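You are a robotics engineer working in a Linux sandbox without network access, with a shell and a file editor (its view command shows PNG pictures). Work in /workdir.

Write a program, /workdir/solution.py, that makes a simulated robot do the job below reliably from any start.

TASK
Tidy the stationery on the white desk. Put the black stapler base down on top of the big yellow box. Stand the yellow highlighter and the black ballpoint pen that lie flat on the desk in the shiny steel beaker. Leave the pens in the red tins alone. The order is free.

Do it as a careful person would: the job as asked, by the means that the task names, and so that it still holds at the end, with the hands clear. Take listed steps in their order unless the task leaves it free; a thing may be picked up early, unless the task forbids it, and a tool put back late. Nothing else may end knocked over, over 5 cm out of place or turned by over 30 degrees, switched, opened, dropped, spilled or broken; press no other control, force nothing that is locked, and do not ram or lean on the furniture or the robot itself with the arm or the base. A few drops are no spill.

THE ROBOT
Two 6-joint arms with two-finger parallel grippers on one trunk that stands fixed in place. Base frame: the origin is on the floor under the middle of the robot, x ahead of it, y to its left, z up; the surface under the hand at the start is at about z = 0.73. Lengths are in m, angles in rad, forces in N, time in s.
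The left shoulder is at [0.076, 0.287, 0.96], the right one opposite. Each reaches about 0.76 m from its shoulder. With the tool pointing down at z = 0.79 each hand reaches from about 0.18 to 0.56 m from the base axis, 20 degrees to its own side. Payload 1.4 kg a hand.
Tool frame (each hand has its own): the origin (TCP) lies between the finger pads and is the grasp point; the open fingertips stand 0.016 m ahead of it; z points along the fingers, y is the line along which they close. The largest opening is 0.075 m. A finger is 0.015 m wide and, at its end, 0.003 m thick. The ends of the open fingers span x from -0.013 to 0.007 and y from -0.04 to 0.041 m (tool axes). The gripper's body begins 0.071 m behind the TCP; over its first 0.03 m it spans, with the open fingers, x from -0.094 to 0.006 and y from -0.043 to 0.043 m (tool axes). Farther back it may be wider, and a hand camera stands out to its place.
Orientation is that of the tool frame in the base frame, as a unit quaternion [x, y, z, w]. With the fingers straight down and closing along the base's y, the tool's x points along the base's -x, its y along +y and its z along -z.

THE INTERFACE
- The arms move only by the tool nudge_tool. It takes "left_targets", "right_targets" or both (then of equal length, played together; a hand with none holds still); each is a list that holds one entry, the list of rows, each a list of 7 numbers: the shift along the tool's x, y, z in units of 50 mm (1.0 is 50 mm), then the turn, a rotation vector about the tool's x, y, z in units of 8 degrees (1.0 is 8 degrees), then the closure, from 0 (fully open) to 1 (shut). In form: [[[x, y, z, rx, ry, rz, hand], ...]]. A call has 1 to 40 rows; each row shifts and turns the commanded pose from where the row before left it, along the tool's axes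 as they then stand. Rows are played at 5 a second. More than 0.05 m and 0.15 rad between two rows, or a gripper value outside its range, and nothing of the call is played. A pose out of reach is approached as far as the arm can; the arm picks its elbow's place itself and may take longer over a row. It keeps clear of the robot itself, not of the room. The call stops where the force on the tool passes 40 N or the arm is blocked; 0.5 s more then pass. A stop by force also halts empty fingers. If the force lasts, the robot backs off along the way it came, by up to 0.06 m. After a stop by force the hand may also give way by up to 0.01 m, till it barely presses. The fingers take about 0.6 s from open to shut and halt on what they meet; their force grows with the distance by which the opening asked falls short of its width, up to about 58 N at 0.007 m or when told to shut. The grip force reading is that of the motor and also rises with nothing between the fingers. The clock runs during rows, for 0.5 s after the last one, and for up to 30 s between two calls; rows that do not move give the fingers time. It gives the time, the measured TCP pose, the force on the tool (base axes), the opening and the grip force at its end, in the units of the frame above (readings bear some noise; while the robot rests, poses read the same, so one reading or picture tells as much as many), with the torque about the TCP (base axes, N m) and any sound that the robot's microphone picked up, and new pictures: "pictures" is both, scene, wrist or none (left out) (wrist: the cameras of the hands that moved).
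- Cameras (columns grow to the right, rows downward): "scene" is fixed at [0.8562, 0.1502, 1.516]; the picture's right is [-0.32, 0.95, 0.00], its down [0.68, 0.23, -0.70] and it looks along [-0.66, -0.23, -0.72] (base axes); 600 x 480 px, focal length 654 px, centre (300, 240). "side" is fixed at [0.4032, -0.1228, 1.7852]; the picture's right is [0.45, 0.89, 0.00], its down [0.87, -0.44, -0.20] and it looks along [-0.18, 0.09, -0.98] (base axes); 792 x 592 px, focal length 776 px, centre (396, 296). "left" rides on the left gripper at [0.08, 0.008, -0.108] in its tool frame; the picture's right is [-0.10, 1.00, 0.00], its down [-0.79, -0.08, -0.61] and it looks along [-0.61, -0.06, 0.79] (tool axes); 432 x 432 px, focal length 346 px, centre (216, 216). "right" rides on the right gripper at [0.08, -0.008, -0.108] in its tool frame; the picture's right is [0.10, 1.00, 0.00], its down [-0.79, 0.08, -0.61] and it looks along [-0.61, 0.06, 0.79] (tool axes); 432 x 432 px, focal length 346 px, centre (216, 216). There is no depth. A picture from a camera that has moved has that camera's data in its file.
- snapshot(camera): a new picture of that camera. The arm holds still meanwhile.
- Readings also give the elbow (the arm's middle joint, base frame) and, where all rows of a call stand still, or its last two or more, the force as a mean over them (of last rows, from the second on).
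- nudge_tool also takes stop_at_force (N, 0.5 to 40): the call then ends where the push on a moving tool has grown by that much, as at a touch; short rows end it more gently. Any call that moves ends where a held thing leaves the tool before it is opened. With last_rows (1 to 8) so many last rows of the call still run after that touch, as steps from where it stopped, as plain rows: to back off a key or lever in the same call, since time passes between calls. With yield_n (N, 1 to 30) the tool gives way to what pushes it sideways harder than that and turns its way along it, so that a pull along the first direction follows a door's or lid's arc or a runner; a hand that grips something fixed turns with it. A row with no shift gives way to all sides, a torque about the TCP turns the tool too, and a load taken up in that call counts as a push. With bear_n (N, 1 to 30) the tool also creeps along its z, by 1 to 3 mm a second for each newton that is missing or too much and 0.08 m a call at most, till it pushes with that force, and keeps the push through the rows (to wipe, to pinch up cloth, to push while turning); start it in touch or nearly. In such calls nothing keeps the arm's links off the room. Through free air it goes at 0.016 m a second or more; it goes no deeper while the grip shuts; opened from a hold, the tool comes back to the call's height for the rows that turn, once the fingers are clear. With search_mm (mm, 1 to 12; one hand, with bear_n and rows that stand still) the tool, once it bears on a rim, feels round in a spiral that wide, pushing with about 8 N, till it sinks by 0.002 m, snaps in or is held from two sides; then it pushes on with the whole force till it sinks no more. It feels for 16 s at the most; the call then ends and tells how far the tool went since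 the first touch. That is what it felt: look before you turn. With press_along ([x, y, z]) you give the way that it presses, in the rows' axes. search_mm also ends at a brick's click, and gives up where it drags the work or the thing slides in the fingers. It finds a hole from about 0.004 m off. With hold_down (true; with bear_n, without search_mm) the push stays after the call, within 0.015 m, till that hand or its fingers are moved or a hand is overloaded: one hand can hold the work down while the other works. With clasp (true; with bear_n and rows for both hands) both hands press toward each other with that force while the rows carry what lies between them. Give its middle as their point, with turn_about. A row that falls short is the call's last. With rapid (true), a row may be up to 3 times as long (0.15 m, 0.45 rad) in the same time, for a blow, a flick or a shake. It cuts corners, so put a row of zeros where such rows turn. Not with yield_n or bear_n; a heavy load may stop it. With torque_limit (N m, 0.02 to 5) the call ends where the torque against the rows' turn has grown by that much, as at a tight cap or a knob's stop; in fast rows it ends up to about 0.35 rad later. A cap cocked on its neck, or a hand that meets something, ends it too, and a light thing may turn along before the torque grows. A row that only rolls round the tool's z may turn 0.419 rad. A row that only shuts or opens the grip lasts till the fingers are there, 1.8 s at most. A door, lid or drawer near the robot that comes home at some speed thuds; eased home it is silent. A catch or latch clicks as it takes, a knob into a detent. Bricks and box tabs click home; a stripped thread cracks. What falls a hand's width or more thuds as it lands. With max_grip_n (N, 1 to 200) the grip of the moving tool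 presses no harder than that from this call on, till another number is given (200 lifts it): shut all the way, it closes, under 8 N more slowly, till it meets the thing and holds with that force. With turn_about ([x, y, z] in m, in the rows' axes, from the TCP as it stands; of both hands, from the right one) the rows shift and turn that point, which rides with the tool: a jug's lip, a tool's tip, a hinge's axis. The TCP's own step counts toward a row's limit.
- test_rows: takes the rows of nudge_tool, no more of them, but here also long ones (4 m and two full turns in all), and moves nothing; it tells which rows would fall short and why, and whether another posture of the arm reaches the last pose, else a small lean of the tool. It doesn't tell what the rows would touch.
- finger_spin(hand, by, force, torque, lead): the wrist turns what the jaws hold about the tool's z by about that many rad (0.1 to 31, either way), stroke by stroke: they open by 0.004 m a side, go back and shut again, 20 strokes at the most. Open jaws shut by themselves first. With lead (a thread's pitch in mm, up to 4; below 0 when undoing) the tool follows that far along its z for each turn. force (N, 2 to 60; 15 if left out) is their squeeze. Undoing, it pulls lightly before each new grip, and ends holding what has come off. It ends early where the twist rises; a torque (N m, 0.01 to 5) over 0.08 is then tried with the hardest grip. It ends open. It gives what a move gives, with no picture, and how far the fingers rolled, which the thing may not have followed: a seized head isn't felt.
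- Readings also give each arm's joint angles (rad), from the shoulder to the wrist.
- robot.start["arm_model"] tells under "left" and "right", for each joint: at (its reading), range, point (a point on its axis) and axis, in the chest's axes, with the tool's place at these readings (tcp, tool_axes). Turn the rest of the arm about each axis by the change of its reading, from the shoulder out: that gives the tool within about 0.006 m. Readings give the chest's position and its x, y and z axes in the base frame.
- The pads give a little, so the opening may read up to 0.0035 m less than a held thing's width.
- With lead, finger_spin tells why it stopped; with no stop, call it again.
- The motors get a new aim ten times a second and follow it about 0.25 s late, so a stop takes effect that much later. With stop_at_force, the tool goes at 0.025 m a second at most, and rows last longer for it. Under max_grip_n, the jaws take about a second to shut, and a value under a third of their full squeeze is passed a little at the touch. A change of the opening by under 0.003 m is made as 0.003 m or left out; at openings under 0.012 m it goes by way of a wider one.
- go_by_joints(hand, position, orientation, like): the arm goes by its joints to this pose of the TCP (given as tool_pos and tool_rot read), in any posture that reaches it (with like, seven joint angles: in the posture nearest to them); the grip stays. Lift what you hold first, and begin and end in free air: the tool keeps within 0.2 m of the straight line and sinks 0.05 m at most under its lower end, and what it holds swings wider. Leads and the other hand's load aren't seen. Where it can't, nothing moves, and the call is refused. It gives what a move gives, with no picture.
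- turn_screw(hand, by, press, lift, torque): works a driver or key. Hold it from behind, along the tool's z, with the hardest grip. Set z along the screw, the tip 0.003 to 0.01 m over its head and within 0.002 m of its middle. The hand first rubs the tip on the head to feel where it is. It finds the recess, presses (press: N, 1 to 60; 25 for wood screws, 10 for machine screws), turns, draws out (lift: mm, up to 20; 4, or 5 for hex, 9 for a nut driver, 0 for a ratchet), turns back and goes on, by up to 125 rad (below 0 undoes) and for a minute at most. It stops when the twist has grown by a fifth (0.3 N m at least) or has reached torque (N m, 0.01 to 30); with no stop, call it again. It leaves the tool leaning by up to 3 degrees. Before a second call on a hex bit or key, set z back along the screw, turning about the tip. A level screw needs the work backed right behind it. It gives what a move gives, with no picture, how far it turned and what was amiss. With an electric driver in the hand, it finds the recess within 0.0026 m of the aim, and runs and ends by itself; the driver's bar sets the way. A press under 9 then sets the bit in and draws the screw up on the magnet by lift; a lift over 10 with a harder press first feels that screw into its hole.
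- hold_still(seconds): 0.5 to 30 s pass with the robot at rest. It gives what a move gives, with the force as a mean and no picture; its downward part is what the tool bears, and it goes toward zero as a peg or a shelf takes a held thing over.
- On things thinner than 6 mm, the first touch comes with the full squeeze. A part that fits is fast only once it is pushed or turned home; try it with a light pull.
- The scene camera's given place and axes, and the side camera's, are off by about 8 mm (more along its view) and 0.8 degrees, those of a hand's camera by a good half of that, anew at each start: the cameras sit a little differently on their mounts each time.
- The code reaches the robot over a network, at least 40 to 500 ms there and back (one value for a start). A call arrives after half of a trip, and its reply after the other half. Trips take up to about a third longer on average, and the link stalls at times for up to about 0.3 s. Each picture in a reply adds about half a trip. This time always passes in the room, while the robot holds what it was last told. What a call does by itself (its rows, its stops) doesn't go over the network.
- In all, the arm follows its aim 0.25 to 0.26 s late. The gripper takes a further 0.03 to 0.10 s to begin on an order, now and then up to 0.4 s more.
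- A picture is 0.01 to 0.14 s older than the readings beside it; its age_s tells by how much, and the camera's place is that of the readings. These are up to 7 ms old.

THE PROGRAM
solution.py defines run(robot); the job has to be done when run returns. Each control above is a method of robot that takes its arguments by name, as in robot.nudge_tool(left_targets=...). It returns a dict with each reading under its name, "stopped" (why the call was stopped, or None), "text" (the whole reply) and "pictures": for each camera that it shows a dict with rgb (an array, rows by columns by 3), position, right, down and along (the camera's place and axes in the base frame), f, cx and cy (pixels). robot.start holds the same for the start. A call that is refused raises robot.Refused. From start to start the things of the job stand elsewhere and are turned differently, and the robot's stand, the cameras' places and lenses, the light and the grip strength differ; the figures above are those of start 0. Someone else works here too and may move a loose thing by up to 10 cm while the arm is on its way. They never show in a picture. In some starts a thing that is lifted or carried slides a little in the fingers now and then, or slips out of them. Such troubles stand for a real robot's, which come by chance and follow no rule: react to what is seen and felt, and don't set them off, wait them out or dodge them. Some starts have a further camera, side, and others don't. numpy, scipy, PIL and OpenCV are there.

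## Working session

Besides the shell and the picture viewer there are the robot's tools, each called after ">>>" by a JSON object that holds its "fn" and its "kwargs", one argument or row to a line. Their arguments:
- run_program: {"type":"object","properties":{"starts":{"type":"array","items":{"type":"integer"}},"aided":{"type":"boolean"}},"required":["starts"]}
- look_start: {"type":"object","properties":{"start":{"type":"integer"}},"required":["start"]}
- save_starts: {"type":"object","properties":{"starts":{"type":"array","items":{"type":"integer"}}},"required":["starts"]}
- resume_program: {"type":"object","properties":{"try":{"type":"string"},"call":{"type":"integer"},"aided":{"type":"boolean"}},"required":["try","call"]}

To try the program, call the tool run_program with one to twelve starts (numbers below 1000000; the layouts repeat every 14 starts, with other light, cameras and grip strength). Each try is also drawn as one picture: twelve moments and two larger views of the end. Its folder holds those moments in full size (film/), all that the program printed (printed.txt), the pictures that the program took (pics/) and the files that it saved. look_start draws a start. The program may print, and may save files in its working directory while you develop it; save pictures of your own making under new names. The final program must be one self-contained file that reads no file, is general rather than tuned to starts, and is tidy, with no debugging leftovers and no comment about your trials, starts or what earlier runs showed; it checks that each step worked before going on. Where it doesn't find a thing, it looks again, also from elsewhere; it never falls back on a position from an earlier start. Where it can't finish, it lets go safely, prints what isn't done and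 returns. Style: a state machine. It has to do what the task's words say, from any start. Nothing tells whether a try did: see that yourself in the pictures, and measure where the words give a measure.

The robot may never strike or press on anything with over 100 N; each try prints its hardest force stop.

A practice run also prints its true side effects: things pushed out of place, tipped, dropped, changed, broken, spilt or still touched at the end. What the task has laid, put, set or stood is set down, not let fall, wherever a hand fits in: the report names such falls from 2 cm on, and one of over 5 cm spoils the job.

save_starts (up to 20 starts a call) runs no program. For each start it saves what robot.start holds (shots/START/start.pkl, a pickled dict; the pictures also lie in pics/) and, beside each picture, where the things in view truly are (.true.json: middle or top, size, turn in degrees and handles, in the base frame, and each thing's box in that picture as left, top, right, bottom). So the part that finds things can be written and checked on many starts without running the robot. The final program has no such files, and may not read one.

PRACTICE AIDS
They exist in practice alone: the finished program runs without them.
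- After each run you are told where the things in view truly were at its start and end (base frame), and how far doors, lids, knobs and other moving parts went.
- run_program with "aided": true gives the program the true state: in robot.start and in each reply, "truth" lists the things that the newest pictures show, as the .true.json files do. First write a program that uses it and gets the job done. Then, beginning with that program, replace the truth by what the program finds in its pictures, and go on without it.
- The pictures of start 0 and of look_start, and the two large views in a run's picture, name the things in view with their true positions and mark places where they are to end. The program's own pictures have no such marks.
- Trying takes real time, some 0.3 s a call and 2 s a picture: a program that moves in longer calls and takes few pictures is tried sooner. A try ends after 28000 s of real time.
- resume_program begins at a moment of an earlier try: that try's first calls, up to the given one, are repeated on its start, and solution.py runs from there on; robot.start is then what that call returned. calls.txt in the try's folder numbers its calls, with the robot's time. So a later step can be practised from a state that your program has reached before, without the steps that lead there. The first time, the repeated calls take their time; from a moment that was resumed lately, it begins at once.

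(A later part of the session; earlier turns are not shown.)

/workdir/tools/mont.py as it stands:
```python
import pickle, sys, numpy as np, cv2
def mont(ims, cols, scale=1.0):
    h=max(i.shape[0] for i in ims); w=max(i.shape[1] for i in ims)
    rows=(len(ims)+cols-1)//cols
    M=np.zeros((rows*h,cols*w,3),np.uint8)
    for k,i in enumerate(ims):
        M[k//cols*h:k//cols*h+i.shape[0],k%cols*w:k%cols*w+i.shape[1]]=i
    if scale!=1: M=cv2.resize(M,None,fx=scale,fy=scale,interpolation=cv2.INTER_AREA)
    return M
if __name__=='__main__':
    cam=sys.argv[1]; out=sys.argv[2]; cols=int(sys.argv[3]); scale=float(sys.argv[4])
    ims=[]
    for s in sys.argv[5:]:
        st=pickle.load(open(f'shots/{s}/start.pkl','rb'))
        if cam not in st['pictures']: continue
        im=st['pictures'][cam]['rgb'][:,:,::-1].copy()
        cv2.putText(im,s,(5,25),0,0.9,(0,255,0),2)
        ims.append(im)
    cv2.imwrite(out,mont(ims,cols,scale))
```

View /workdir/runs/024_start109/film.png

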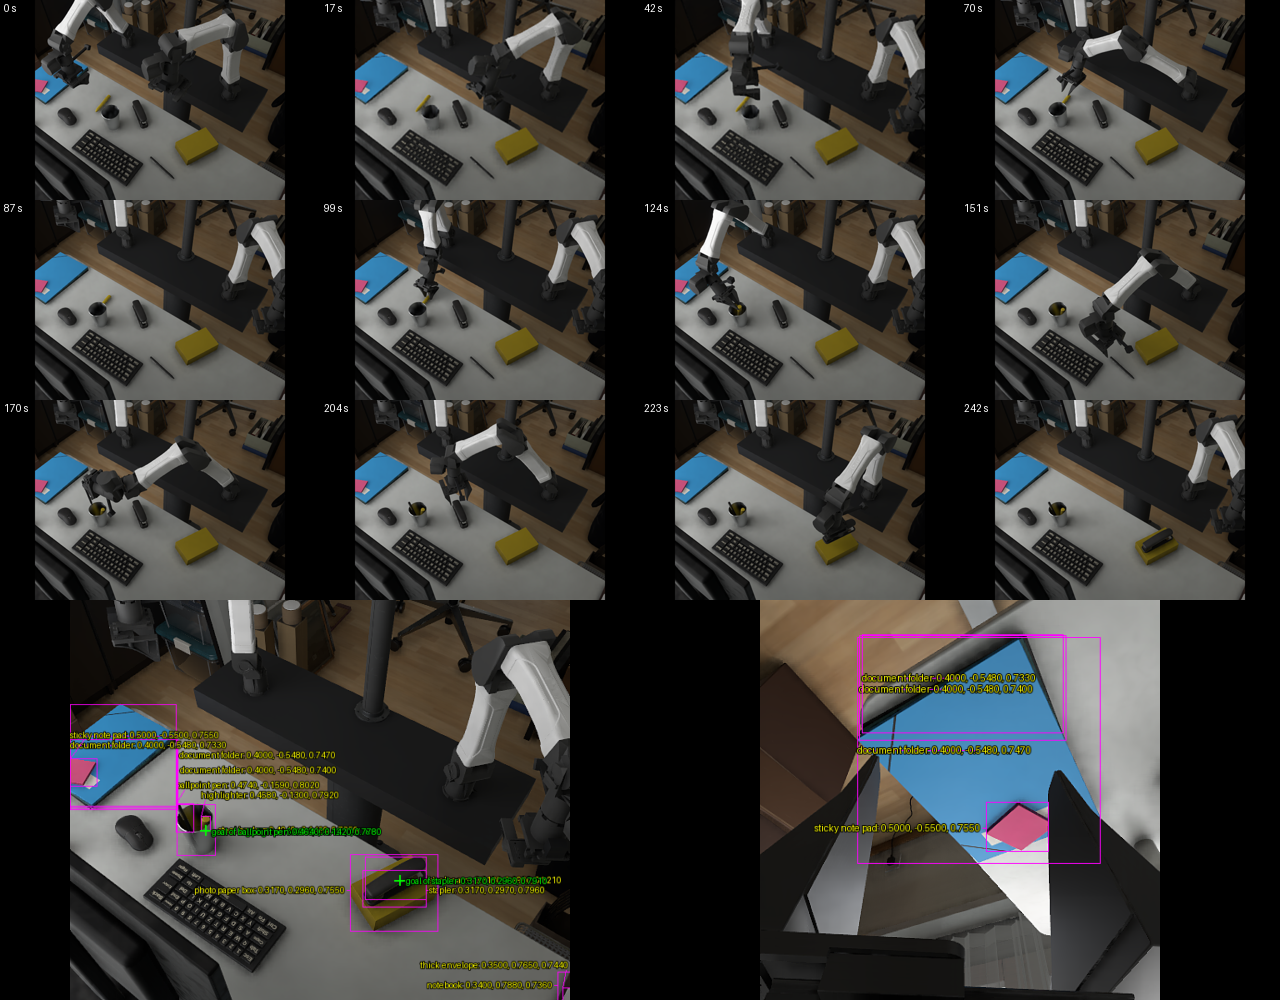

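View /workdir/runs/024_start111/film.png

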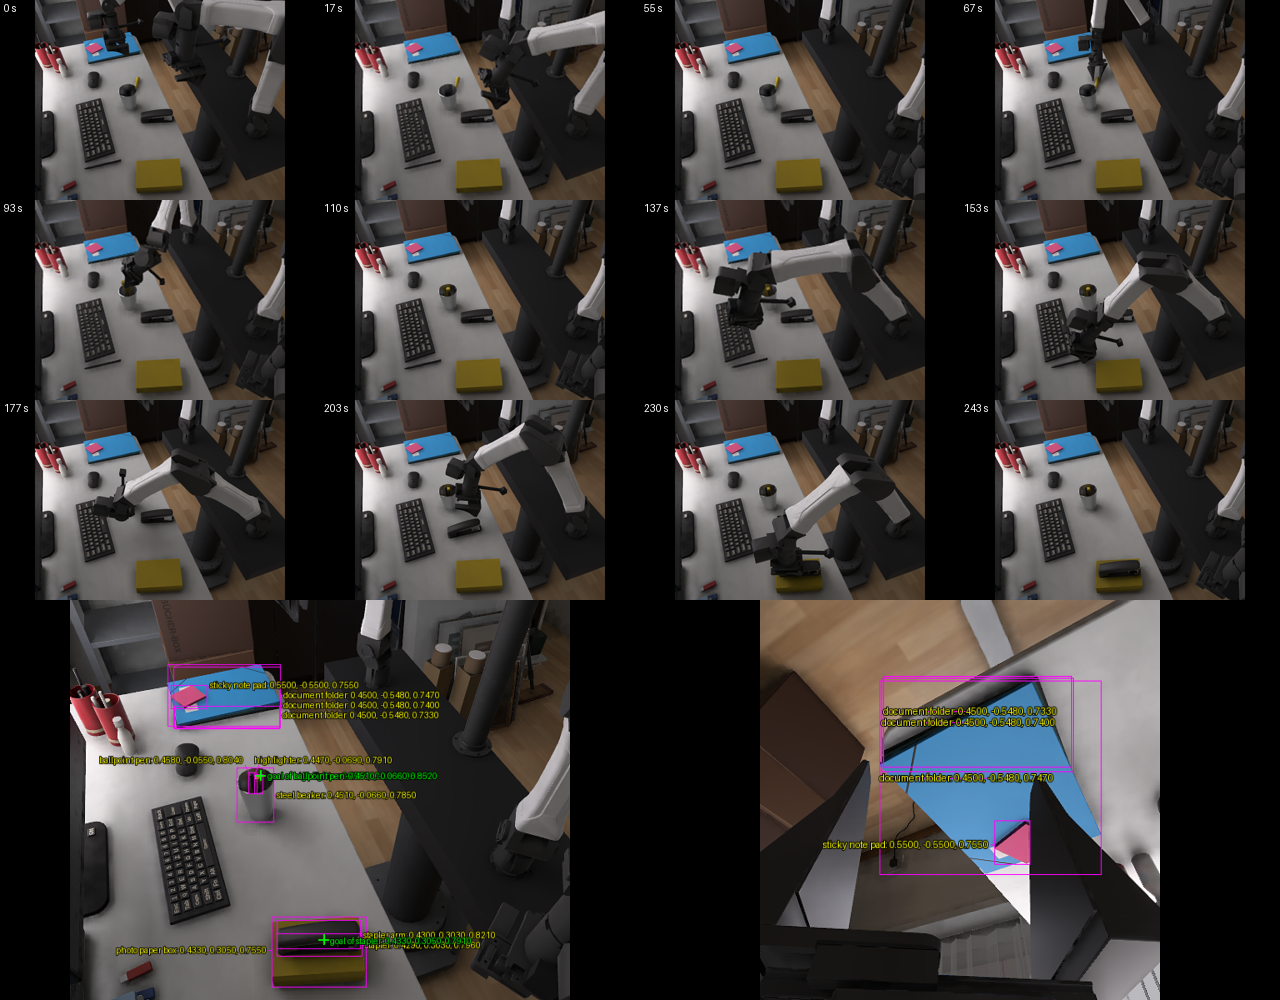

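```bash
cd /workdir; for s in 107 108 109 110 111 112; do echo == $s; cat runs/024_start$s/printed.txt; done; ls runs/024_start109; cat runs/024_start109/calls.txt | cut -c1-150 | head -120
```

```text
== 107
== 108
== 109
Trouble: the highlighter is no longer there.
== 110
== 111
Trouble: the left hand was stopped: stopped in row 4 (left hand): the held thing left the tool; the commanded pose is now the measured one.
== 112
calls.txt
film
film.png
pics
printed.txt
solution.py
1 2.8 s nudge_tool
2 5.3 s nudge_tool
3 5.4 s snapshot
4 5.7 s snapshot
5 8.7 s nudge_tool
6 8.8 s snapshot
7 11.9 s nudge_tool
8 12.1 s snapshot
9 14.0 s nudge_tool
10 14.1 s snapshot
11 17.4 s nudge_tool
12 17.6 s snapshot
13 20.3 s nudge_tool
14 20.4 s snapshot
15 23.0 s nudge_tool
16 23.1 s snapshot
17 24.9 s nudge_tool
18 25.0 s snapshot
19 27.8 s nudge_tool
20 30.6 s nudge_tool
21 30.7 s snapshot
22 33.9 s nudge_tool
23 34.0 s snapshot
24 35.7 s nudge_tool
25 35.9 s snapshot
26 39.2 s nudge_tool
27 39.4 s snapshot
28 42.3 s nudge_tool
29 42.4 s snapshot
30 45.0 s nudge_tool
31 45.1 s snapshot
32 46.9 s nudge_tool
33 47.0 s snapshot
34 49.7 s nudge_tool
35 56.4 s snapshot
36 56.6 s snapshot
37 67.3 s nudge_tool
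38 67.4 s snapshot
39 67.6 s snapshot
40 67.9 s snapshot
41 69.8 s nudge_tool
42 69.9 s snapshot
43 70.1 s snapshot
44 70.4 s snapshot
45 72.5 s nudge_tool
46 73.9 s nudge_tool
47 74.1 s snapshot
48 74.3 s snapshot
49 74.5 s snapshot
50 75.8 s nudge_tool
51 77.1 s hold_still
52 79.4 s nudge_tool
53 86.7 s nudge_tool
54 86.8 s snapshot
55 87.1 s snapshot
56 92.1 s nudge_tool
57 92.2 s snapshot
58 92.5 s snapshot
59 92.8 s snapshot
60 94.4 s nudge_tool
61 94.5 s snapshot
62 94.8 s snapshot
63 95.0 s snapshot
64 97.1 s nudge_tool
65 98.6 s nudge_tool
66 98.7 s snapshot
67 98.9 s snapshot
68 99.2 s snapshot
69 100.6 s nudge_tool
70 101.9 s hold_still
71 103.5 s nudge_tool
72 112.5 s nudge_tool
73 112.6 s snapshot
74 112.8 s snapshot
75 113.1 s snapshot
76 115.1 s nudge_tool
77 116.4 s nudge_tool
78 118.2 s nudge_tool
79 119.9 s nudge_tool
80 121.3 s nudge_tool
81 123.2 s nudge_tool
82 123.3 s snapshot
83 123.6 s snapshot
84 123.8 s snapshot
85 125.4 s nudge_tool
86 126.7 s hold_still
87 129.4 s nudge_tool
88 135.4 s nudge_tool
89 135.6 s snapshot
90 140.2 s nudge_tool
91 140.3 s snapshot
92 140.5 s snapshot
93 150.3 s nudge_tool
94 150.4 s snapshot
95 150.7 s snapshot
96 150.9 s snapshot
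97 152.7 s nudge_tool
98 152.9 s snapshot
99 153.1 s snapshot
100 153.3 s snapshot
101 155.5 s nudge_tool
102 156.9 s nudge_tool
103 157.1 s snapshot
104 157.3 s snapshot
105 157.6 s snapshot
106 159.6 s nudge_tool
107 160.8 s hold_still
108 162.4 s nudge_tool
109 169.6 s nudge_tool
110 169.9 s snapshot
111 170.3 s snapshot
112 170.6 s snapshot
113 172.8 s nudge_tool
114 173.9 s nudge_tool
115 175.7 s nudge_tool
116 177.3 s nudge_tool
117 179.0 s nudge_tool
118 180.6 s nudge_tool
119 180.8 s snapshot
120 181.0 s snapshot
```

```bash
cd /workdir; ls runs/024_start109/pics | grep png | head -60 | tr '\n' ' '; cat tools/pm.py
```

```text
000_left.png 000_right.png 000_scene.png 000_side.png 004_scene.png 005_side.png 007_left.png 010_left.png 012_left.png 015_left.png 017_left.png 020_left.png 022_left.png 026_right.png 028_right.png 031_right.png 033_right.png 036_right.png 038_right.png 040_right.png 043_scene.png 044_side.png 047_left.png 048_scene.png 049_side.png 051_left.png 052_scene.png 053_side.png 056_left.png 057_scene.png 058_side.png 065_scene.png 066_side.png 069_right.png 070_scene.png 071_side.png 073_right.png 074_scene.png 075_side.png 078_right.png 079_scene.png 080_side.png 086_right.png 087_scene.png 088_side.png 096_right.png 097_scene.png 098_side.png 104_right.png 106_scene.png 107_side.png 110_left.png 111_scene.png 112_side.png 114_left.png 115_scene.png 116_side.png 119_left.png 120_scene.png 121_side.png import sys,cv2,glob,os
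sys.path.insert(0,'tools')
from mont import mont
run,cols,scale=sys.argv[1],int(sys.argv[2]),float(sys.argv[3])
ims=[]
for n in sys.argv[4:]:
    f=glob.glob(f'runs/{run}/pics/{int(n):03d}_*.png')[0]
    im=cv2.imread(f); im=cv2.resize(im,(600,int(600*im.shape[0]/im.shape[1]))) if im.shape[1]>600 else im
    cv2.putText(im,os.path.basename(f),(5,25),0,0.9,(0,255,0),2); ims.append(im)
cv2.imwrite('view/pm.png',mont(ims,cols,scale))
```

>>> {"fn": "run_program", "kwargs": {
  "starts": [113,114,115,116,117,118]
}}

```text
start 113: the program ran to its end; ended at 243 s after 143 calls; force stops 0; side effects: none; picture: runs/025_start113/film.png
truly, at the start (base frame, m): stapler middle [0.329, 0.046, 0.746], turned -53.0 degrees; photo paper box middle [0.378, 0.226, 0.755], turned -121.0 degrees; highlighter middle [0.396, -0.266, 0.739], turned -36.0 degrees; steel beaker middle [0.488, -0.092, 0.785], turned -35.0 degrees; ballpoint pen middle [0.575, 0.305, 0.735], turned 3.0 degrees; stapler arm middle [0.33, 0.045, 0.771], turned to -0.0 degrees (shut 0.0, open 9.0); keyboard ctrl key middle [0.584, 0.128, 0.743], slid to -0.0 (shut 0.0, open 0.003); keyboard fn key middle [0.585, 0.099, 0.743], slid to -0.0 (shut 0.0, open 0.003); keyboard alt key middle [0.586, 0.07, 0.743], slid to -0.0 (shut 0.0, open 0.003); keyboard shift key middle [0.605, 0.119, 0.743], slid to -0.0 (shut 0.0, open 0.003); keyboard left key middle [0.591, -0.088, 0.743], slid to -0.0 (shut 0.0, open 0.003); keyboard right key middle [0.592, -0.126, 0.743], slid to -0.0 (shut 0.0, open 0.003); keyboard y key middle [0.606, 0.085, 0.743], slid to -0.0 (shut 0.0, open 0.003)
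truly, at the end (base frame, m): stapler middle [0.377, 0.224, 0.796], turned 60.0 degrees; photo paper box middle [0.378, 0.226, 0.755], turned -121.0 degrees; highlighter middle [0.486, -0.087, 0.791], turned -137.0 degrees; steel beaker middle [0.488, -0.092, 0.785], turned -35.0 degrees; ballpoint pen middle [0.47, -0.105, 0.803], turned 82.0 degrees; document folder middle [0.45, -0.548, 0.747], turned -88.0 degrees; stapler arm middle [0.377, 0.225, 0.821], turned to -0.0 degrees (shut 0.0, open 9.0); document folder middle [0.45, -0.548, 0.74], turned -90.0 degrees; document folder middle [0.45, -0.548, 0.733], turned -91.0 degrees; sticky note pad middle [0.55, -0.55, 0.755], turned -65.0 degrees
truly, parts that move: stapler arm turns from 0 (shut) to 9 (open) degrees: -0 at the start, -0 to -0 on the way, -0 at the end; keyboard ctrl key slides from 0 (shut) to 3 (open) mm: -0 at the start, -0 to -0 on the way, -0 at the end; keyboard fn key slides from 0 (shut) to 3 (open) mm: -0 at the start, -0 to -0 on the way, -0 at the end; keyboard alt key slides from 0 (shut) to 3 (open) mm: -0 at the start, -0 to -0 on the way, -0 at the end; keyboard shift key slides from 0 (shut) to 3 (open) mm: -0 at the start, -0 to -0 on the way, -0 at the end; keyboard left key slides from 0 (shut) to 3 (open) mm: -0 at the start, -0 to -0 on the way, -0 at the end; keyboard right key slides from 0 (shut) to 3 (open) mm: -0 at the start, -0 to -0 on the way, -0 at the end; keyboard y key slides from 0 (shut) to 3 (open) mm: -0 at the start, -0 to -0 on the way, -0 at the end

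start 114: the program ran to its end; ended at 208 s after 143 calls; force stops 0; side effects: none; picture: runs/025_start114/film.png
truly, at the start (base frame, m): stapler middle [0.522, 0.042, 0.746], turned -86.0 degrees; photo paper box middle [0.46, 0.27, 0.755], turned -32.0 degrees; highlighter middle [0.382, -0.228, 0.739], turned -58.0 degrees; steel beaker middle [0.508, -0.117, 0.785], turned 60.0 degrees; ballpoint pen middle [0.582, 0.141, 0.735], turned -95.0 degrees; stapler arm middle [0.522, 0.04, 0.771], turned to -0.0 degrees (shut 0.0, open 9.0); keyboard ctrl key middle [0.634, 0.128, 0.743], slid to -0.0 (shut 0.0, open 0.003)
truly, at the end (base frame, m): stapler middle [0.46, 0.271, 0.796], turned -32.0 degrees; photo paper box middle [0.46, 0.27, 0.755], turned -32.0 degrees; highlighter middle [0.519, -0.12, 0.792], turned -31.0 degrees; steel beaker middle [0.508, -0.117, 0.785], turned 60.0 degrees; ballpoint pen middle [0.512, -0.134, 0.801], turned 152.0 degrees; stapler arm middle [0.461, 0.27, 0.821], turned to -0.0 degrees (shut 0.0, open 9.0); document folder middle [0.5, -0.548, 0.747], turned -88.0 degrees; document folder middle [0.5, -0.548, 0.74], turned -90.0 degrees; document folder middle [0.5, -0.548, 0.733], turned -91.0 degrees
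truly, parts that move: stapler arm turns from 0 (shut) to 9 (open) degrees: -0 at the start, -0 to -0 on the way, -0 at the end; keyboard ctrl key slides from 0 (shut) to 3 (open) mm: -0 at the start, -0 to -0 on the way, -0 at the end; keyboard fn key slides from 0 (shut) to 3 (open) mm: -0 at the start, -0 to -0 on the way, -0 at the end; keyboard shift key slides from 0 (shut) to 3 (open) mm: -0 at the start, -0 to -0 on the way, -0 at the end; keyboard caps key slides from 0 (shut) to 3 (open) mm: -0 at the start, -0 to -0 on the way, -0 at the end; keyboard alt key slides from 0 (shut) to 3 (open) mm: -0 at the start, -0 to -0 on the way, -0 at the end; keyboard y key slides from 0 (shut) to 3 (open) mm: -0 at the start, -0 to -0 on the way, -0 at the end; keyboard tab key slides from 0 (shut) to 3 (open) mm: -0 at the start, -0 to -0 on the way, -0 at the end

start 115: the program ran to its end; ended at 395 s after 309 calls; force stops 0; side effects: keyboard was pushed out of place; picture: runs/025_start115/film.png
truly, at the start (base frame, m): stapler middle [0.381, 0.132, 0.746], turned 106.0 degrees; photo paper box middle [0.38, 0.31, 0.755], turned 158.0 degrees; highlighter middle [0.428, -0.22, 0.739], turned 44.0 degrees; steel beaker middle [0.496, -0.048, 0.785], turned -92.0 degrees; ballpoint pen middle [0.607, 0.25, 0.735], turned 115.0 degrees; computer mouse middle [0.59, -0.29, 0.749], turned -10.0 degrees; document folder middle [0.45, -0.548, 0.747], turned -88.0 degrees; stapler arm middle [0.381, 0.133, 0.771], turned to -0.0 degrees (shut 0.0, open 9.0); document folder middle [0.45, -0.548, 0.74], turned -89.0 degrees; document folder middle [0.45, -0.548, 0.733], turned -91.0 degrees; keyboard right key middle [0.592, -0.126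, 0.743], slid to -0.0 (shut 0.0, open 0.003); keyboard down key middle [0.613, -0.125, 0.743], slid to -0.0 (shut 0.0, open 0.003); sticky note pad middle [0.55, -0.55, 0.755], turned -65.0 degrees; keyboard left key middle [0.591, -0.088, 0.743], slid to -0.0 (shut 0.0, open 0.003); keyboard up key middle [0.612, -0.087, 0.743], slid to -0.0 (shut 0.0, open 0.003); enter key middle [0.645, -0.124, 0.743], slid to -0.0 (shut 0.0, open 0.003)
truly, at the end (base frame, m): stapler middle [0.384, 0.312, 0.796], turned 157.0 degrees; photo paper box middle [0.38, 0.31, 0.755], turned 158.0 degrees; highlighter middle [0.485, -0.065, 0.791], turned -156.0 degrees; steel beaker middle [0.488, -0.053, 0.785], turned -88.0 degrees; ballpoint pen middle [0.471, -0.059, 0.804], turned 118.0 degrees; stapler arm middle [0.382, 0.312, 0.821], turned to -0.0 degrees (shut 0.0, open 9.0); document folder middle [0.45, -0.548, 0.747], turned -88.0 degrees; document folder middle [0.45, -0.548, 0.74], turned -89.0 degrees; document folder middle [0.45, -0.548, 0.733], turned -91.0 degrees; sticky note pad middle [0.55, -0.55, 0.755], turned -65.0 degrees
truly, parts that move: stapler arm turns from 0 (shut) to 9 (open) degrees: -0 at the start, -0 to -0 on the way, -0 at the end; keyboard right key slides from 0 (shut) to 3 (open) mm: -0 at the start, -0 to -0 on the way, -0 at the end; keyboard down key slides from 0 (shut) to 3 (open) mm: -0 at the start, -0 to -0 on the way, -0 at the end; keyboard left key slides from 0 (shut) to 3 (open) mm: -0 at the start, -0 to -0 on the way, -0 at the end; keyboard up key slides from 0 (shut) to 3 (open) mm: -0 at the start, -0 to -0 on the way, -0 at the end; enter key slides from 0 (shut) to 3 (open) mm: -0 at the start, -0 to -0 on the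 way, -0 at the end; keyboard ctrl key slides from 0 (shut) to 3 (open) mm: -0 at the start, -0 to -0 on the way, -0 at the end; keyboard shift key slides from 0 (shut) to 3 (open) mm: -0 at the start, -0 to -0 on the way, -0 at the end
Trouble: the ballpoint pen has met something.
Trouble: the ballpoint pen has met something.
Trouble: the ballpoint pen is not in the hand.
Trouble: the ballpoint pen is not in the hand.
Trouble: the ballpoint pen is not in the hand.

start 116: the program ran to its end; ended at 237 s after 144 calls; force stops 0; side effects: none; picture: runs/025_start116/film.png
truly, at the start (base frame, m): stapler middle [0.321, 0.123, 0.746], turned 141.0 degrees; photo paper box middle [0.303, 0.31, 0.755], turned 107.0 degrees; highlighter middle [0.298, -0.256, 0.739], turned 166.0 degrees; steel beaker middle [0.414, -0.131, 0.785], turned -177.0 degrees; ballpoint pen middle [0.558, 0.281, 0.735], turned -19.0 degrees; computer mouse middle [0.54, -0.24, 0.749], turned -10.0 degrees; document folder middle [0.4, -0.498, 0.747], turned -88.0 degrees; document folder middle [0.4, -0.498, 0.74], turned -89.0 degrees; document folder middle [0.4, -0.498, 0.733], turned -91.0 degrees; sticky note pad middle [0.5, -0.5, 0.755], turned -65.0 degrees; stapler arm middle [0.32, 0.124, 0.771], turned to -0.0 degrees (shut 0.0, open 9.0); lid middle [0.68, -0.335, 0.833], turned -90.0 degrees; keyboard right key middle [0.542, -0.076, 0.743], slid to -0.0 (shut 0.0, open 0.003); glue bottle middle [0.68, -0.335, 0.784], turned -90.0 degrees; keyboard down key middle [0.563, -0.075, 0.743], slid to -0.0 (shut 0.0, open 0.003); pencil middle [0.699, -0.378, 0.819], turned 94.0 degrees
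truly, at the end (base frame, m): stapler middle [0.304, 0.309, 0.796], turned 106.0 degrees; photo paper box middle [0.303, 0.311, 0.755], turned 107.0 degrees; highlighter middle [0.408, -0.133, 0.791], turned -103.0 degrees; steel beaker middle [0.414, -0.131, 0.785], turned -177.0 degrees; ballpoint pen middle [0.431, -0.116, 0.803], turned -174.0 degrees; stapler arm middle [0.304, 0.31, 0.821], turned to -0.0 degrees (shut 0.0, open 9.0); document folder middle [0.4, -0.498, 0.747], turned -88.0 degrees; document folder middle [0.4, -0.498, 0.74], turned -89.0 degrees; document folder middle [0.4, -0.498, 0.733], turned -91.0 degrees; sticky note pad middle [0.5, -0.5, 0.755], turned -65.0 degrees; thick envelope middle [0.35, 0.815, 0.744], turned -93.0 degrees
truly, parts that move: stapler arm turns from 0 (shut) to 9 (open) degrees: -0 at the start, -0 to 0.3 on the way, -0 at the end; keyboard right key slides from 0 (shut) to 3 (open) mm: -0 at the start, -0 to -0 on the way, -0 at the end; keyboard down key slides from 0 (shut) to 3 (open) mm: -0 at the start, -0 to -0 on the way, -0 at the end; keyboard left key slides from 0 (shut) to 3 (open) mm: -0 at the start, -0 to -0 on the way, -0 at the end; keyboard ctrl key slides from 0 (shut) to 3 (open) mm: -0 at the start, -0 to -0 on the way, -0 at the end; keyboard shift key slides from 0 (shut) to 3 (open) mm: -0 at the start, -0 to -0 on the way, -0 at the end; keyboard fn key slides from 0 (shut) to 3 (open) mm: -0 at the start, -0 to -0 on the way, -0 at the end; keyboard caps key slides from 0 (shut) to 3 (open) mm: -0 at the start, -0 to -0 on the way, -0 at the end

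start 117: the program ran to its end; ended at 234 s after 143 calls; force stops 0; side effects: none; picture: runs/025_start117/film.png
truly, at the start (base frame, m): stapler middle [0.313, 0.046, 0.746], turned 34.0 degrees; photo paper box middle [0.311, 0.275, 0.755], turned 173.0 degrees; highlighter middle [0.408, -0.151, 0.739], turned 60.0 degrees; steel beaker middle [0.452, -0.035, 0.785], turned 108.0 degrees; ballpoint pen middle [0.475, 0.228, 0.735], turned -107.0 degrees; computer mouse middle [0.54, -0.24, 0.749], turned -10.0 degrees; document folder middle [0.4, -0.498, 0.747], turned -88.0 degrees; document folder middle [0.4, -0.498, 0.74], turned -89.0 degrees; document folder middle [0.4, -0.498, 0.733], turned -91.0 degrees; sticky note pad middle [0.5, -0.5, 0.755], turned -65.0 degrees; stapler arm middle [0.314, 0.047, 0.771], turned to -0.0 degrees (shut 0.0, open 9.0); lid middle [0.68, -0.335, 0.833], turned -90.0 degrees; keyboard right key middle [0.542, -0.076, 0.743], slid to -0.0 (shut 0.0, open 0.003); glue bottle middle [0.68, -0.335, 0.784], turned -90.0 degrees; keyboard down key middle [0.563, -0.075, 0.743], slid to -0.0 (shut 0.0, open 0.003); pencil middle [0.699, -0.378, 0.819], turned 94.0 degrees
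truly, at the end (base frame, m): stapler middle [0.311, 0.276, 0.796], turned -7.0 degrees; photo paper box middle [0.311, 0.275, 0.755], turned 173.0 degrees; highlighter middle [0.456, -0.033, 0.791], turned -169.0 degrees; steel beaker middle [0.452, -0.035, 0.785], turned 108.0 degrees; ballpoint pen middle [0.441, -0.049, 0.802], turned -80.0 degrees; stapler arm middle [0.313, 0.275, 0.821], turned to -0.0 degrees (shut 0.0, open 9.0); document folder middle [0.4, -0.498, 0.747], turned -88.0 degrees; document folder middle [0.4, -0.498, 0.74], turned -89.0 degrees; document folder middle [0.4, -0.498, 0.733], turned -91.0 degrees; sticky note pad middle [0.5, -0.5, 0.755], turned -65.0 degrees
truly, parts that move: stapler arm turns from 0 (shut) to 9 (open) degrees: -0 at the start, -0 to 0.3 on the way, -0 at the end; keyboard right key slides from 0 (shut) to 3 (open) mm: -0 at the start, -0 to -0 on the way, -0 at the end; keyboard down key slides from 0 (shut) to 3 (open) mm: -0 at the start, -0 to -0 on the way, -0 at the end; keyboard left key slides from 0 (shut) to 3 (open) mm: -0 at the start, -0 to -0 on the way, -0 at the end; keyboard ctrl key slides from 0 (shut) to 3 (open) mm: -0 at the start, -0 to -0 on the way, -0 at the end; keyboard shift key slides from 0 (shut) to 3 (open) mm: -0 at the start, -0 to -0 on the way, -0 at the end; keyboard fn key slides from 0 (shut) to 3 (open) mm: -0 at the start, -0 to -0 on the way, -0 at the end; keyboard caps key slides from 0 (shut) to 3 (open) mm: -0 at the start, -0 to -0 on the way, -0 at the end

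start 118: the program ran to its end; ended at 216 s after 143 calls; force stops 0; side effects: none; picture: runs/025_start118/film.png
truly, at the start (base frame, m): stapler middle [0.291, -0.051, 0.746], turned 77.0 degrees; photo paper box middle [0.321, 0.302, 0.755], turned 75.0 degrees; highlighter middle [0.318, -0.304, 0.739], turned -172.0 degrees; steel beaker middle [0.448, -0.052, 0.785], turned 31.0 degrees; ballpoint pen middle [0.571, 0.235, 0.735], turned 137.0 degrees; computer mouse middle [0.54, -0.29, 0.749], turned -10.0 degrees; keyboard right key middle [0.542, -0.126, 0.743], slid to -0.0 (shut 0.0, open 0.003); keyboard down key middle [0.563, -0.125, 0.743], slid to -0.0 (shut 0.0, open 0.003); document folder middle [0.4, -0.548, 0.747], turned -88.0 degrees; document folder middle [0.4, -0.548, 0.74], turned -89.0 degrees; document folder middle [0.4, -0.548, 0.733], turned -91.0 degrees; stapler arm middle [0.291, -0.05, 0.771], turned to -0.0 degrees (shut 0.0, open 9.0); keyboard left key middle [0.541, -0.088, 0.743], slid to -0.0 (shut 0.0, open 0.003); sticky note pad middle [0.5, -0.55, 0.755], turned -65.0 degrees; enter key middle [0.595, -0.124, 0.743], slid to -0.0 (shut 0.0, open 0.003); lid middle [0.68, -0.385, 0.833], turned -90.0 degrees
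truly, at the end (base frame, m): stapler middle [0.323, 0.3, 0.796], turned 75.0 degrees; photo paper box middle [0.322, 0.304, 0.755], turned 74.0 degrees; highlighter middle [0.453, -0.041, 0.791], turned 128.0 degrees; steel beaker middle [0.448, -0.052, 0.785], turned 31.0 degrees; ballpoint pen middle [0.452, -0.073, 0.803], turned -106.0 degrees; stapler arm middle [0.323, 0.301, 0.821], turned to -0.0 degrees (shut 0.0, open 9.0); document folder middle [0.4, -0.548, 0.747], turned -88.0 degrees; document folder middle [0.4, -0.548, 0.74], turned -89.0 degrees; document folder middle [0.4, -0.548, 0.733], turned -91.0 degrees; sticky note pad middle [0.5, -0.55, 0.755], turned -65.0 degrees; thick envelope middle [0.35, 0.765, 0.744], turned -93.0 degrees; notebook middle [0.34, 0.788, 0.736], turned -90.0 degrees; headset middle [0.599, 0.548, 0.759], turned -82.0 degrees
truly, parts that move: keyboard right key slides from 0 (shut) to 3 (open) mm: -0 at the start, -0 to -0 on the way, -0 at the end; keyboard down key slides from 0 (shut) to 3 (open) mm: -0 at the start, -0 to -0 on the way, -0 at the end; stapler arm turns from 0 (shut) to 9 (open) degrees: -0 at the start, -0 to -0 on the way, -0 at the end; keyboard left key slides from 0 (shut) to 3 (open) mm: -0 at the start, -0 to -0 on the way, -0 at the end; enter key slides from 0 (shut) to 3 (open) mm: -0 at the start, -0 to -0 on the way, -0 at the end; keyboard ctrl key slides from 0 (shut) to 3 (open) mm: -0 at the start, -0 to -0 on the way, -0 at the end; keyboard shift key slides from 0 (shut) to 3 (open) mm: -0 at the start, -0 to -0 on the way, -0 at the end; keyboard fn key slides from 0 (shut) to 3 (open) mm: -0 at the start, -0 to -0 on the way, -0 at the end
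```

View /workdir/runs/025_start115/film.png

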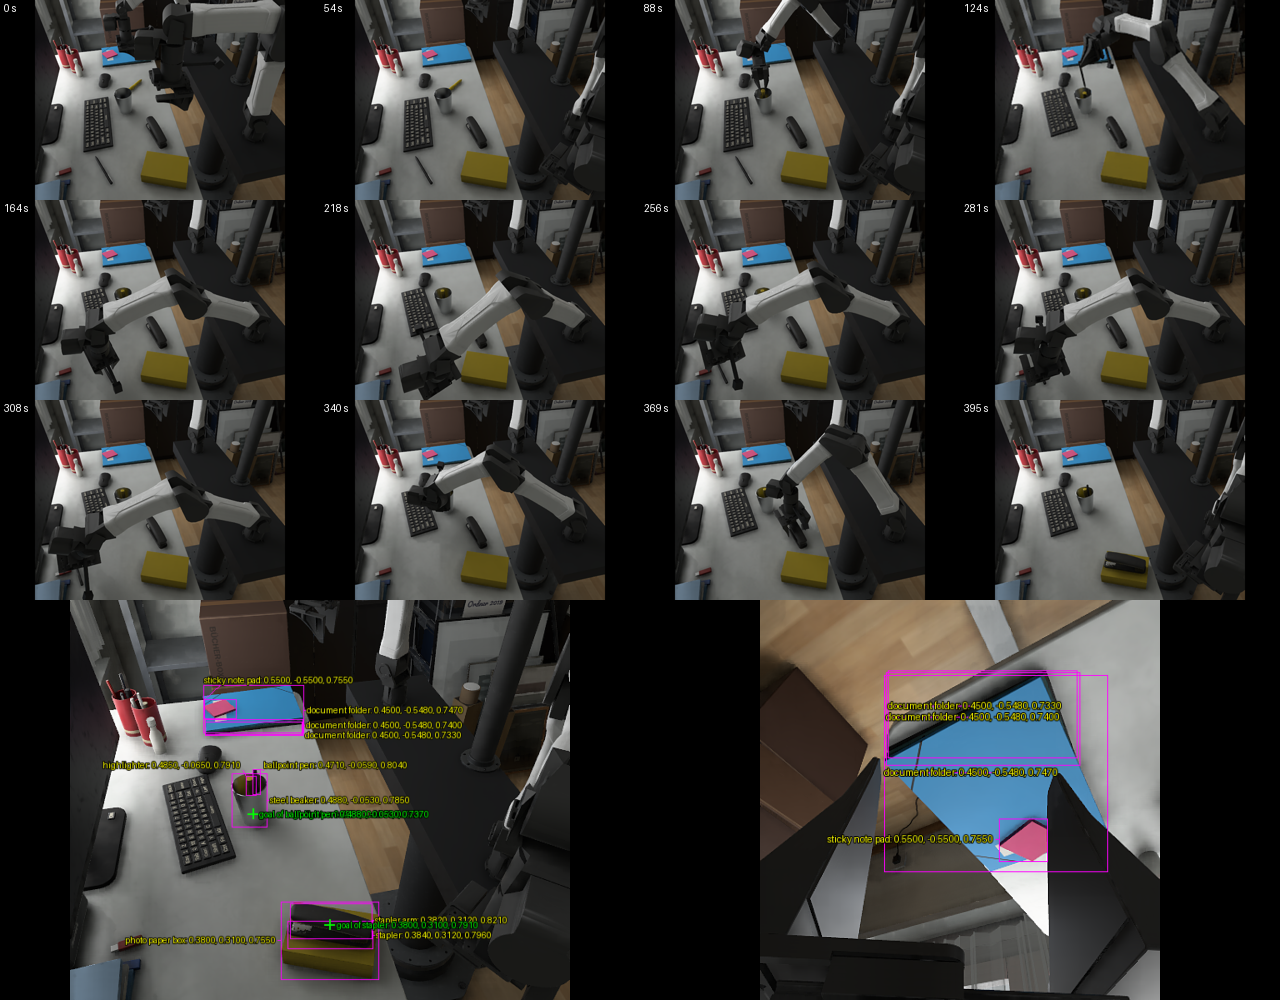

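```bash
cd /workdir; cp -r src tools/src_v25; cp solution.py tools/solution_v25.py
wc -l src/*; ls runs/025_start115/pics | grep png | tr '\n' ' '; awk '{printf "%s:%s:%s ", $1,$2,substr($4,1,1)}' runs/025_start115/calls.txt
```

```text
      0 src/__pycache__
     26 src/dev_accident.py
     58 src/dev_footer.py
     32 src/dev_probe.py
     26 src/dev_tip.py
     50 src/geo.py
    250 src/p1_geometry.py
    282 src/p2_vision.py
    108 src/p3a_survey.py
    142 src/p3b_finding.py
    393 src/p4_planning.py
     88 src/p5_driving.py
    372 src/p6_job.py
   1827 total
000_left.png 000_right.png 000_scene.png 000_side.png 003_scene.png 004_side.png 006_left.png 009_left.png 011_left.png 014_left.png 016_left.png 019_left.png 021_left.png 025_right.png 027_right.png 029_right.png 032_right.png 034_right.png 037_right.png 039_right.png 041_scene.png 042_side.png 045_right.png 046_scene.png 047_side.png 049_right.png 050_scene.png 051_side.png 054_right.png 055_scene.png 056_side.png 062_right.png 063_scene.png 064_side.png 072_right.png 073_scene.png 074_side.png 080_right.png 083_scene.png 084_side.png 087_left.png 088_scene.png 089_side.png 091_left.png 092_scene.png 093_side.png 096_left.png 097_scene.png 098_side.png 104_left.png 105_scene.png 106_side.png 117_left.png 118_scene.png 119_side.png 127_scene.png 128_side.png 130_left.png 131_scene.png 132_side.png 134_left.png 135_scene.png 136_side.png 139_left.png 140_scene.png 141_side.png 148_left.png 149_scene.png 150_side.png 160_left.png 161_scene.png 162_side.png 170_scene.png 171_side.png 173_left.png 174_scene.png 175_side.png 177_left.png 178_scene.png 179_side.png 182_left.png 183_scene.png 184_side.png 186_left.png 187_scene.png 188_side.png 190_left.png 191_scene.png 192_side.png 194_left.png 195_scene.png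 196_side.png 199_left.png 200_scene.png 201_side.png 211_scene.png 212_side.png 214_left.png 215_scene.png 216_side.png 218_left.png 219_scene.png 220_side.png 223_left.png 224_scene.png 225_side.png 234_scene.png 235_side.png 237_left.png 238_scene.png 239_side.png 241_left.png 242_scene.png 243_side.png 246_left.png 247_scene.png 248_side.png 257_scene.png 258_side.png 260_left.png 261_scene.png 262_side.png 264_left.png 265_scene.png 266_side.png 269_left.png 270_scene.png 271_side.png 277_left.png 278_scene.png 279_side.png 286_left.png 287_scene.png 288_side.png 293_left.png 295_scene.png 296_side.png 298_left.png 299_scene.png 300_side.png 302_left.png 303_scene.png 304_side.png 307_left.png 308_scene.png 309_side.png 314_left.png 315_scene.png 316_side.png 319_left.png 320_scene.png 321_side.png 326_left.png 328_scene.png 329_side.png 1:2.4:n 2:4.8:n 3:4.8:s 4:5.0:s 5:8.0:n 6:8.0:s 7:11.1:n 8:11.1:s 9:12.8:n 10:12.8:s 11:16.1:n 12:16.2:s 13:18.8:n 14:19.0:s 15:21.4:n 16:21.5:s 17:23.2:n 18:23.2:s 19:25.9:n 20:28.7:n 21:28.8:s 22:31.8:n 23:31.9:s 24:33.5:n 25:33.6:s 26:36.8:n 27:36.9:s 28:39.5:n 29:39.6:s 30:42.0:n 31:42.1:s 32:43.7:n 33:43.8:s 34:46.4:n 35:54.5:s 36:54.6:s 37:60.5:n 38:60.5:s 39:60.7:s 40:60.8:s 41:62.5:n 42:62.5:s 43:62.6:s 44:62.8:s 45:64.8:n 46:66.2:n 47:66.3:s 48:66.4:s 49:66.5:s 50:68.0:n 51:69.2:h 52:70.7:n 53:77.8:n 54:77.9:s 55:78.0:s 56:78.2:s 57:80.3:n 58:81.5:n 59:83.3:n 60:84.7:n 61:86.0:n 62:87.4:n 63:87.5:s 64:87.7:s 65:87.9:s 66:89.3:n 67:90.5:h 68:93.1:n 69:94.9:n 70:94.9:s 71:99.4:n 72:99.5:s 73:99.6:s 74:106.2:n 75:106.3:s 76:106.4:s 77:106.5:s 78:108.3:n 79:108.3:s 80:108.5:s 81:108.6:s 82:110.7:n 83:112.1:n 84:112.2:s 85:112.3:s 86:112.5:s 87:114.0:n 88:115.1:h 89:116.7:n 90:124.1:n 91:124.2:s 92:124.3:s 93:124.5:s 94:128.3:n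 95:129.4:n 96:131.2:n 97:132.2:n 98:133.4:h 99:134.7:n 100:143.9:n 101:144.9:n 102:145.0:s 103:145.1:s 104:145.3:s 105:147.2:n 106:148.6:n 107:149.8:n 108:150.9:h 109:152.8:n 110:156.4:n 111:156.4:s 112:156.6:s 113:162.0:n 114:162.1:s 115:162.2:s 116:162.4:s 117:164.1:n 118:164.2:s 119:164.3:s 120:164.5:s 121:166.7:n 122:168.0:n 123:168.1:s 124:168.2:s 125:168.4:s 126:169.9:n 127:171.1:h 128:172.6:n 129:181.6:n 130:182.6:n 131:182.7:s 132:182.8:s 133:182.9:s 134:184.7:n 135:185.9:n 136:187.7:n 137:188.6:n 138:189.8:h 139:191.2:n 140:200.0:n 141:201.2:n 142:201.2:s 143:201.3:s 144:201.5:s 145:203.5:n 146:204.9:n 147:206.0:n 148:207.2:h 149:209.0:n 150:212.8:n 151:212.8:s 152:213.0:s 153:218.2:n 154:218.2:s 155:218.4:s 156:218.5:s 157:220.2:n 158:220.3:s 159:220.4:s 160:220.6:s 161:222.6:n 162:224.1:n 163:224.2:s 164:224.3:s 165:224.5:s 166:227.0:n 167:227.1:s 168:227.2:s 169:227.3:s 170:229.6:n 171:229.7:s 172:229.8:s 173:230.0:s 174:231.7:n 175:231.8:s 176:231.9:s 177:232.1:s 178:234.2:n 179:235.6:n 180:235.7:s 181:235.8:s 182:236.0:s 183:237.5:n 184:238.7:h 185:239.7:n 186:240.8:h 187:242.0:n 188:243.2:h 189:245.3:n 190:249.3:n 191:249.4:s 192:249.6:s 193:255.6:n 194:255.6:s 195:255.8:s 196:255.9:s 197:257.6:n 198:257.7:s 199:257.8:s 200:258.0:s 201:260.1:n 202:261.4:n 203:261.6:s 204:261.7:s 205:261.9:s 206:263.4:n 207:264.6:h 208:265.6:n 209:266.7:h 210:267.9:n 211:269.1:h 212:271.2:n 213:275.4:n 214:275.5:s 215:275.7:s 216:280.7:n 217:280.8:s 218:280.9:s 219:281.0:s 220:282.8:n 221:282.8:s 222:283.0:s 223:283.1:s 224:285.4:n 225:286.9:n 226:287.1:s 227:287.2:s 228:287.4:s 229:289.0:n 230:290.2:h 231:291.2:n 232:292.3:h 233:293.7:n 234:294.9:h 235:297.1:n 236:301.3:n 237:301.3:s 238:301.5:s 239:307.8:n 240:307.8:s 241:308.0:s 242:308.1:s 243:309.9:n 244:310.0:s 245:310.1:s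 246:310.3:s 247:312.5:n 248:313.9:n 249:313.9:s 250:314.0:s 251:314.2:s 252:315.8:n 253:317.0:h 254:318.5:n 255:327.7:n 256:329.5:n 257:329.5:s 258:329.7:s 259:329.8:s 260:332.0:n 261:333.0:n 262:334.8:n 263:336.8:n 264:338.1:n 265:339.5:n 266:339.6:s 267:339.7:s 268:339.9:s 269:341.4:n 270:342.6:h 271:345.1:n 272:350.8:n 273:350.8:s 274:355.3:n 275:355.4:s 276:355.5:s 277:362.1:n 278:362.2:s 279:362.3:s 280:362.4:s 281:364.4:n 282:364.4:s 283:364.5:s 284:364.7:s 285:367.0:n 286:368.4:n 287:368.4:s 288:368.6:s 289:368.7:s 290:370.6:n 291:371.7:h 292:373.3:n 293:377.9:n 294:378.0:s 295:378.1:s 296:378.3:s 297:381.9:n 298:383.3:n 299:383.4:s 300:383.5:s 301:383.6:s 302:385.1:n 303:386.3:h 304:388.2:n 305:390.9:n 306:390.9:s 307:394.6:n 308:394.7:s 309:394.8:s wc: src/__pycache__: Is a directory
```

```bash
cd /workdir; python tools/pm.py 025_start115 3 0.8 96 97 98 104 105 106 117 118 119
```

```text
(no output)
```

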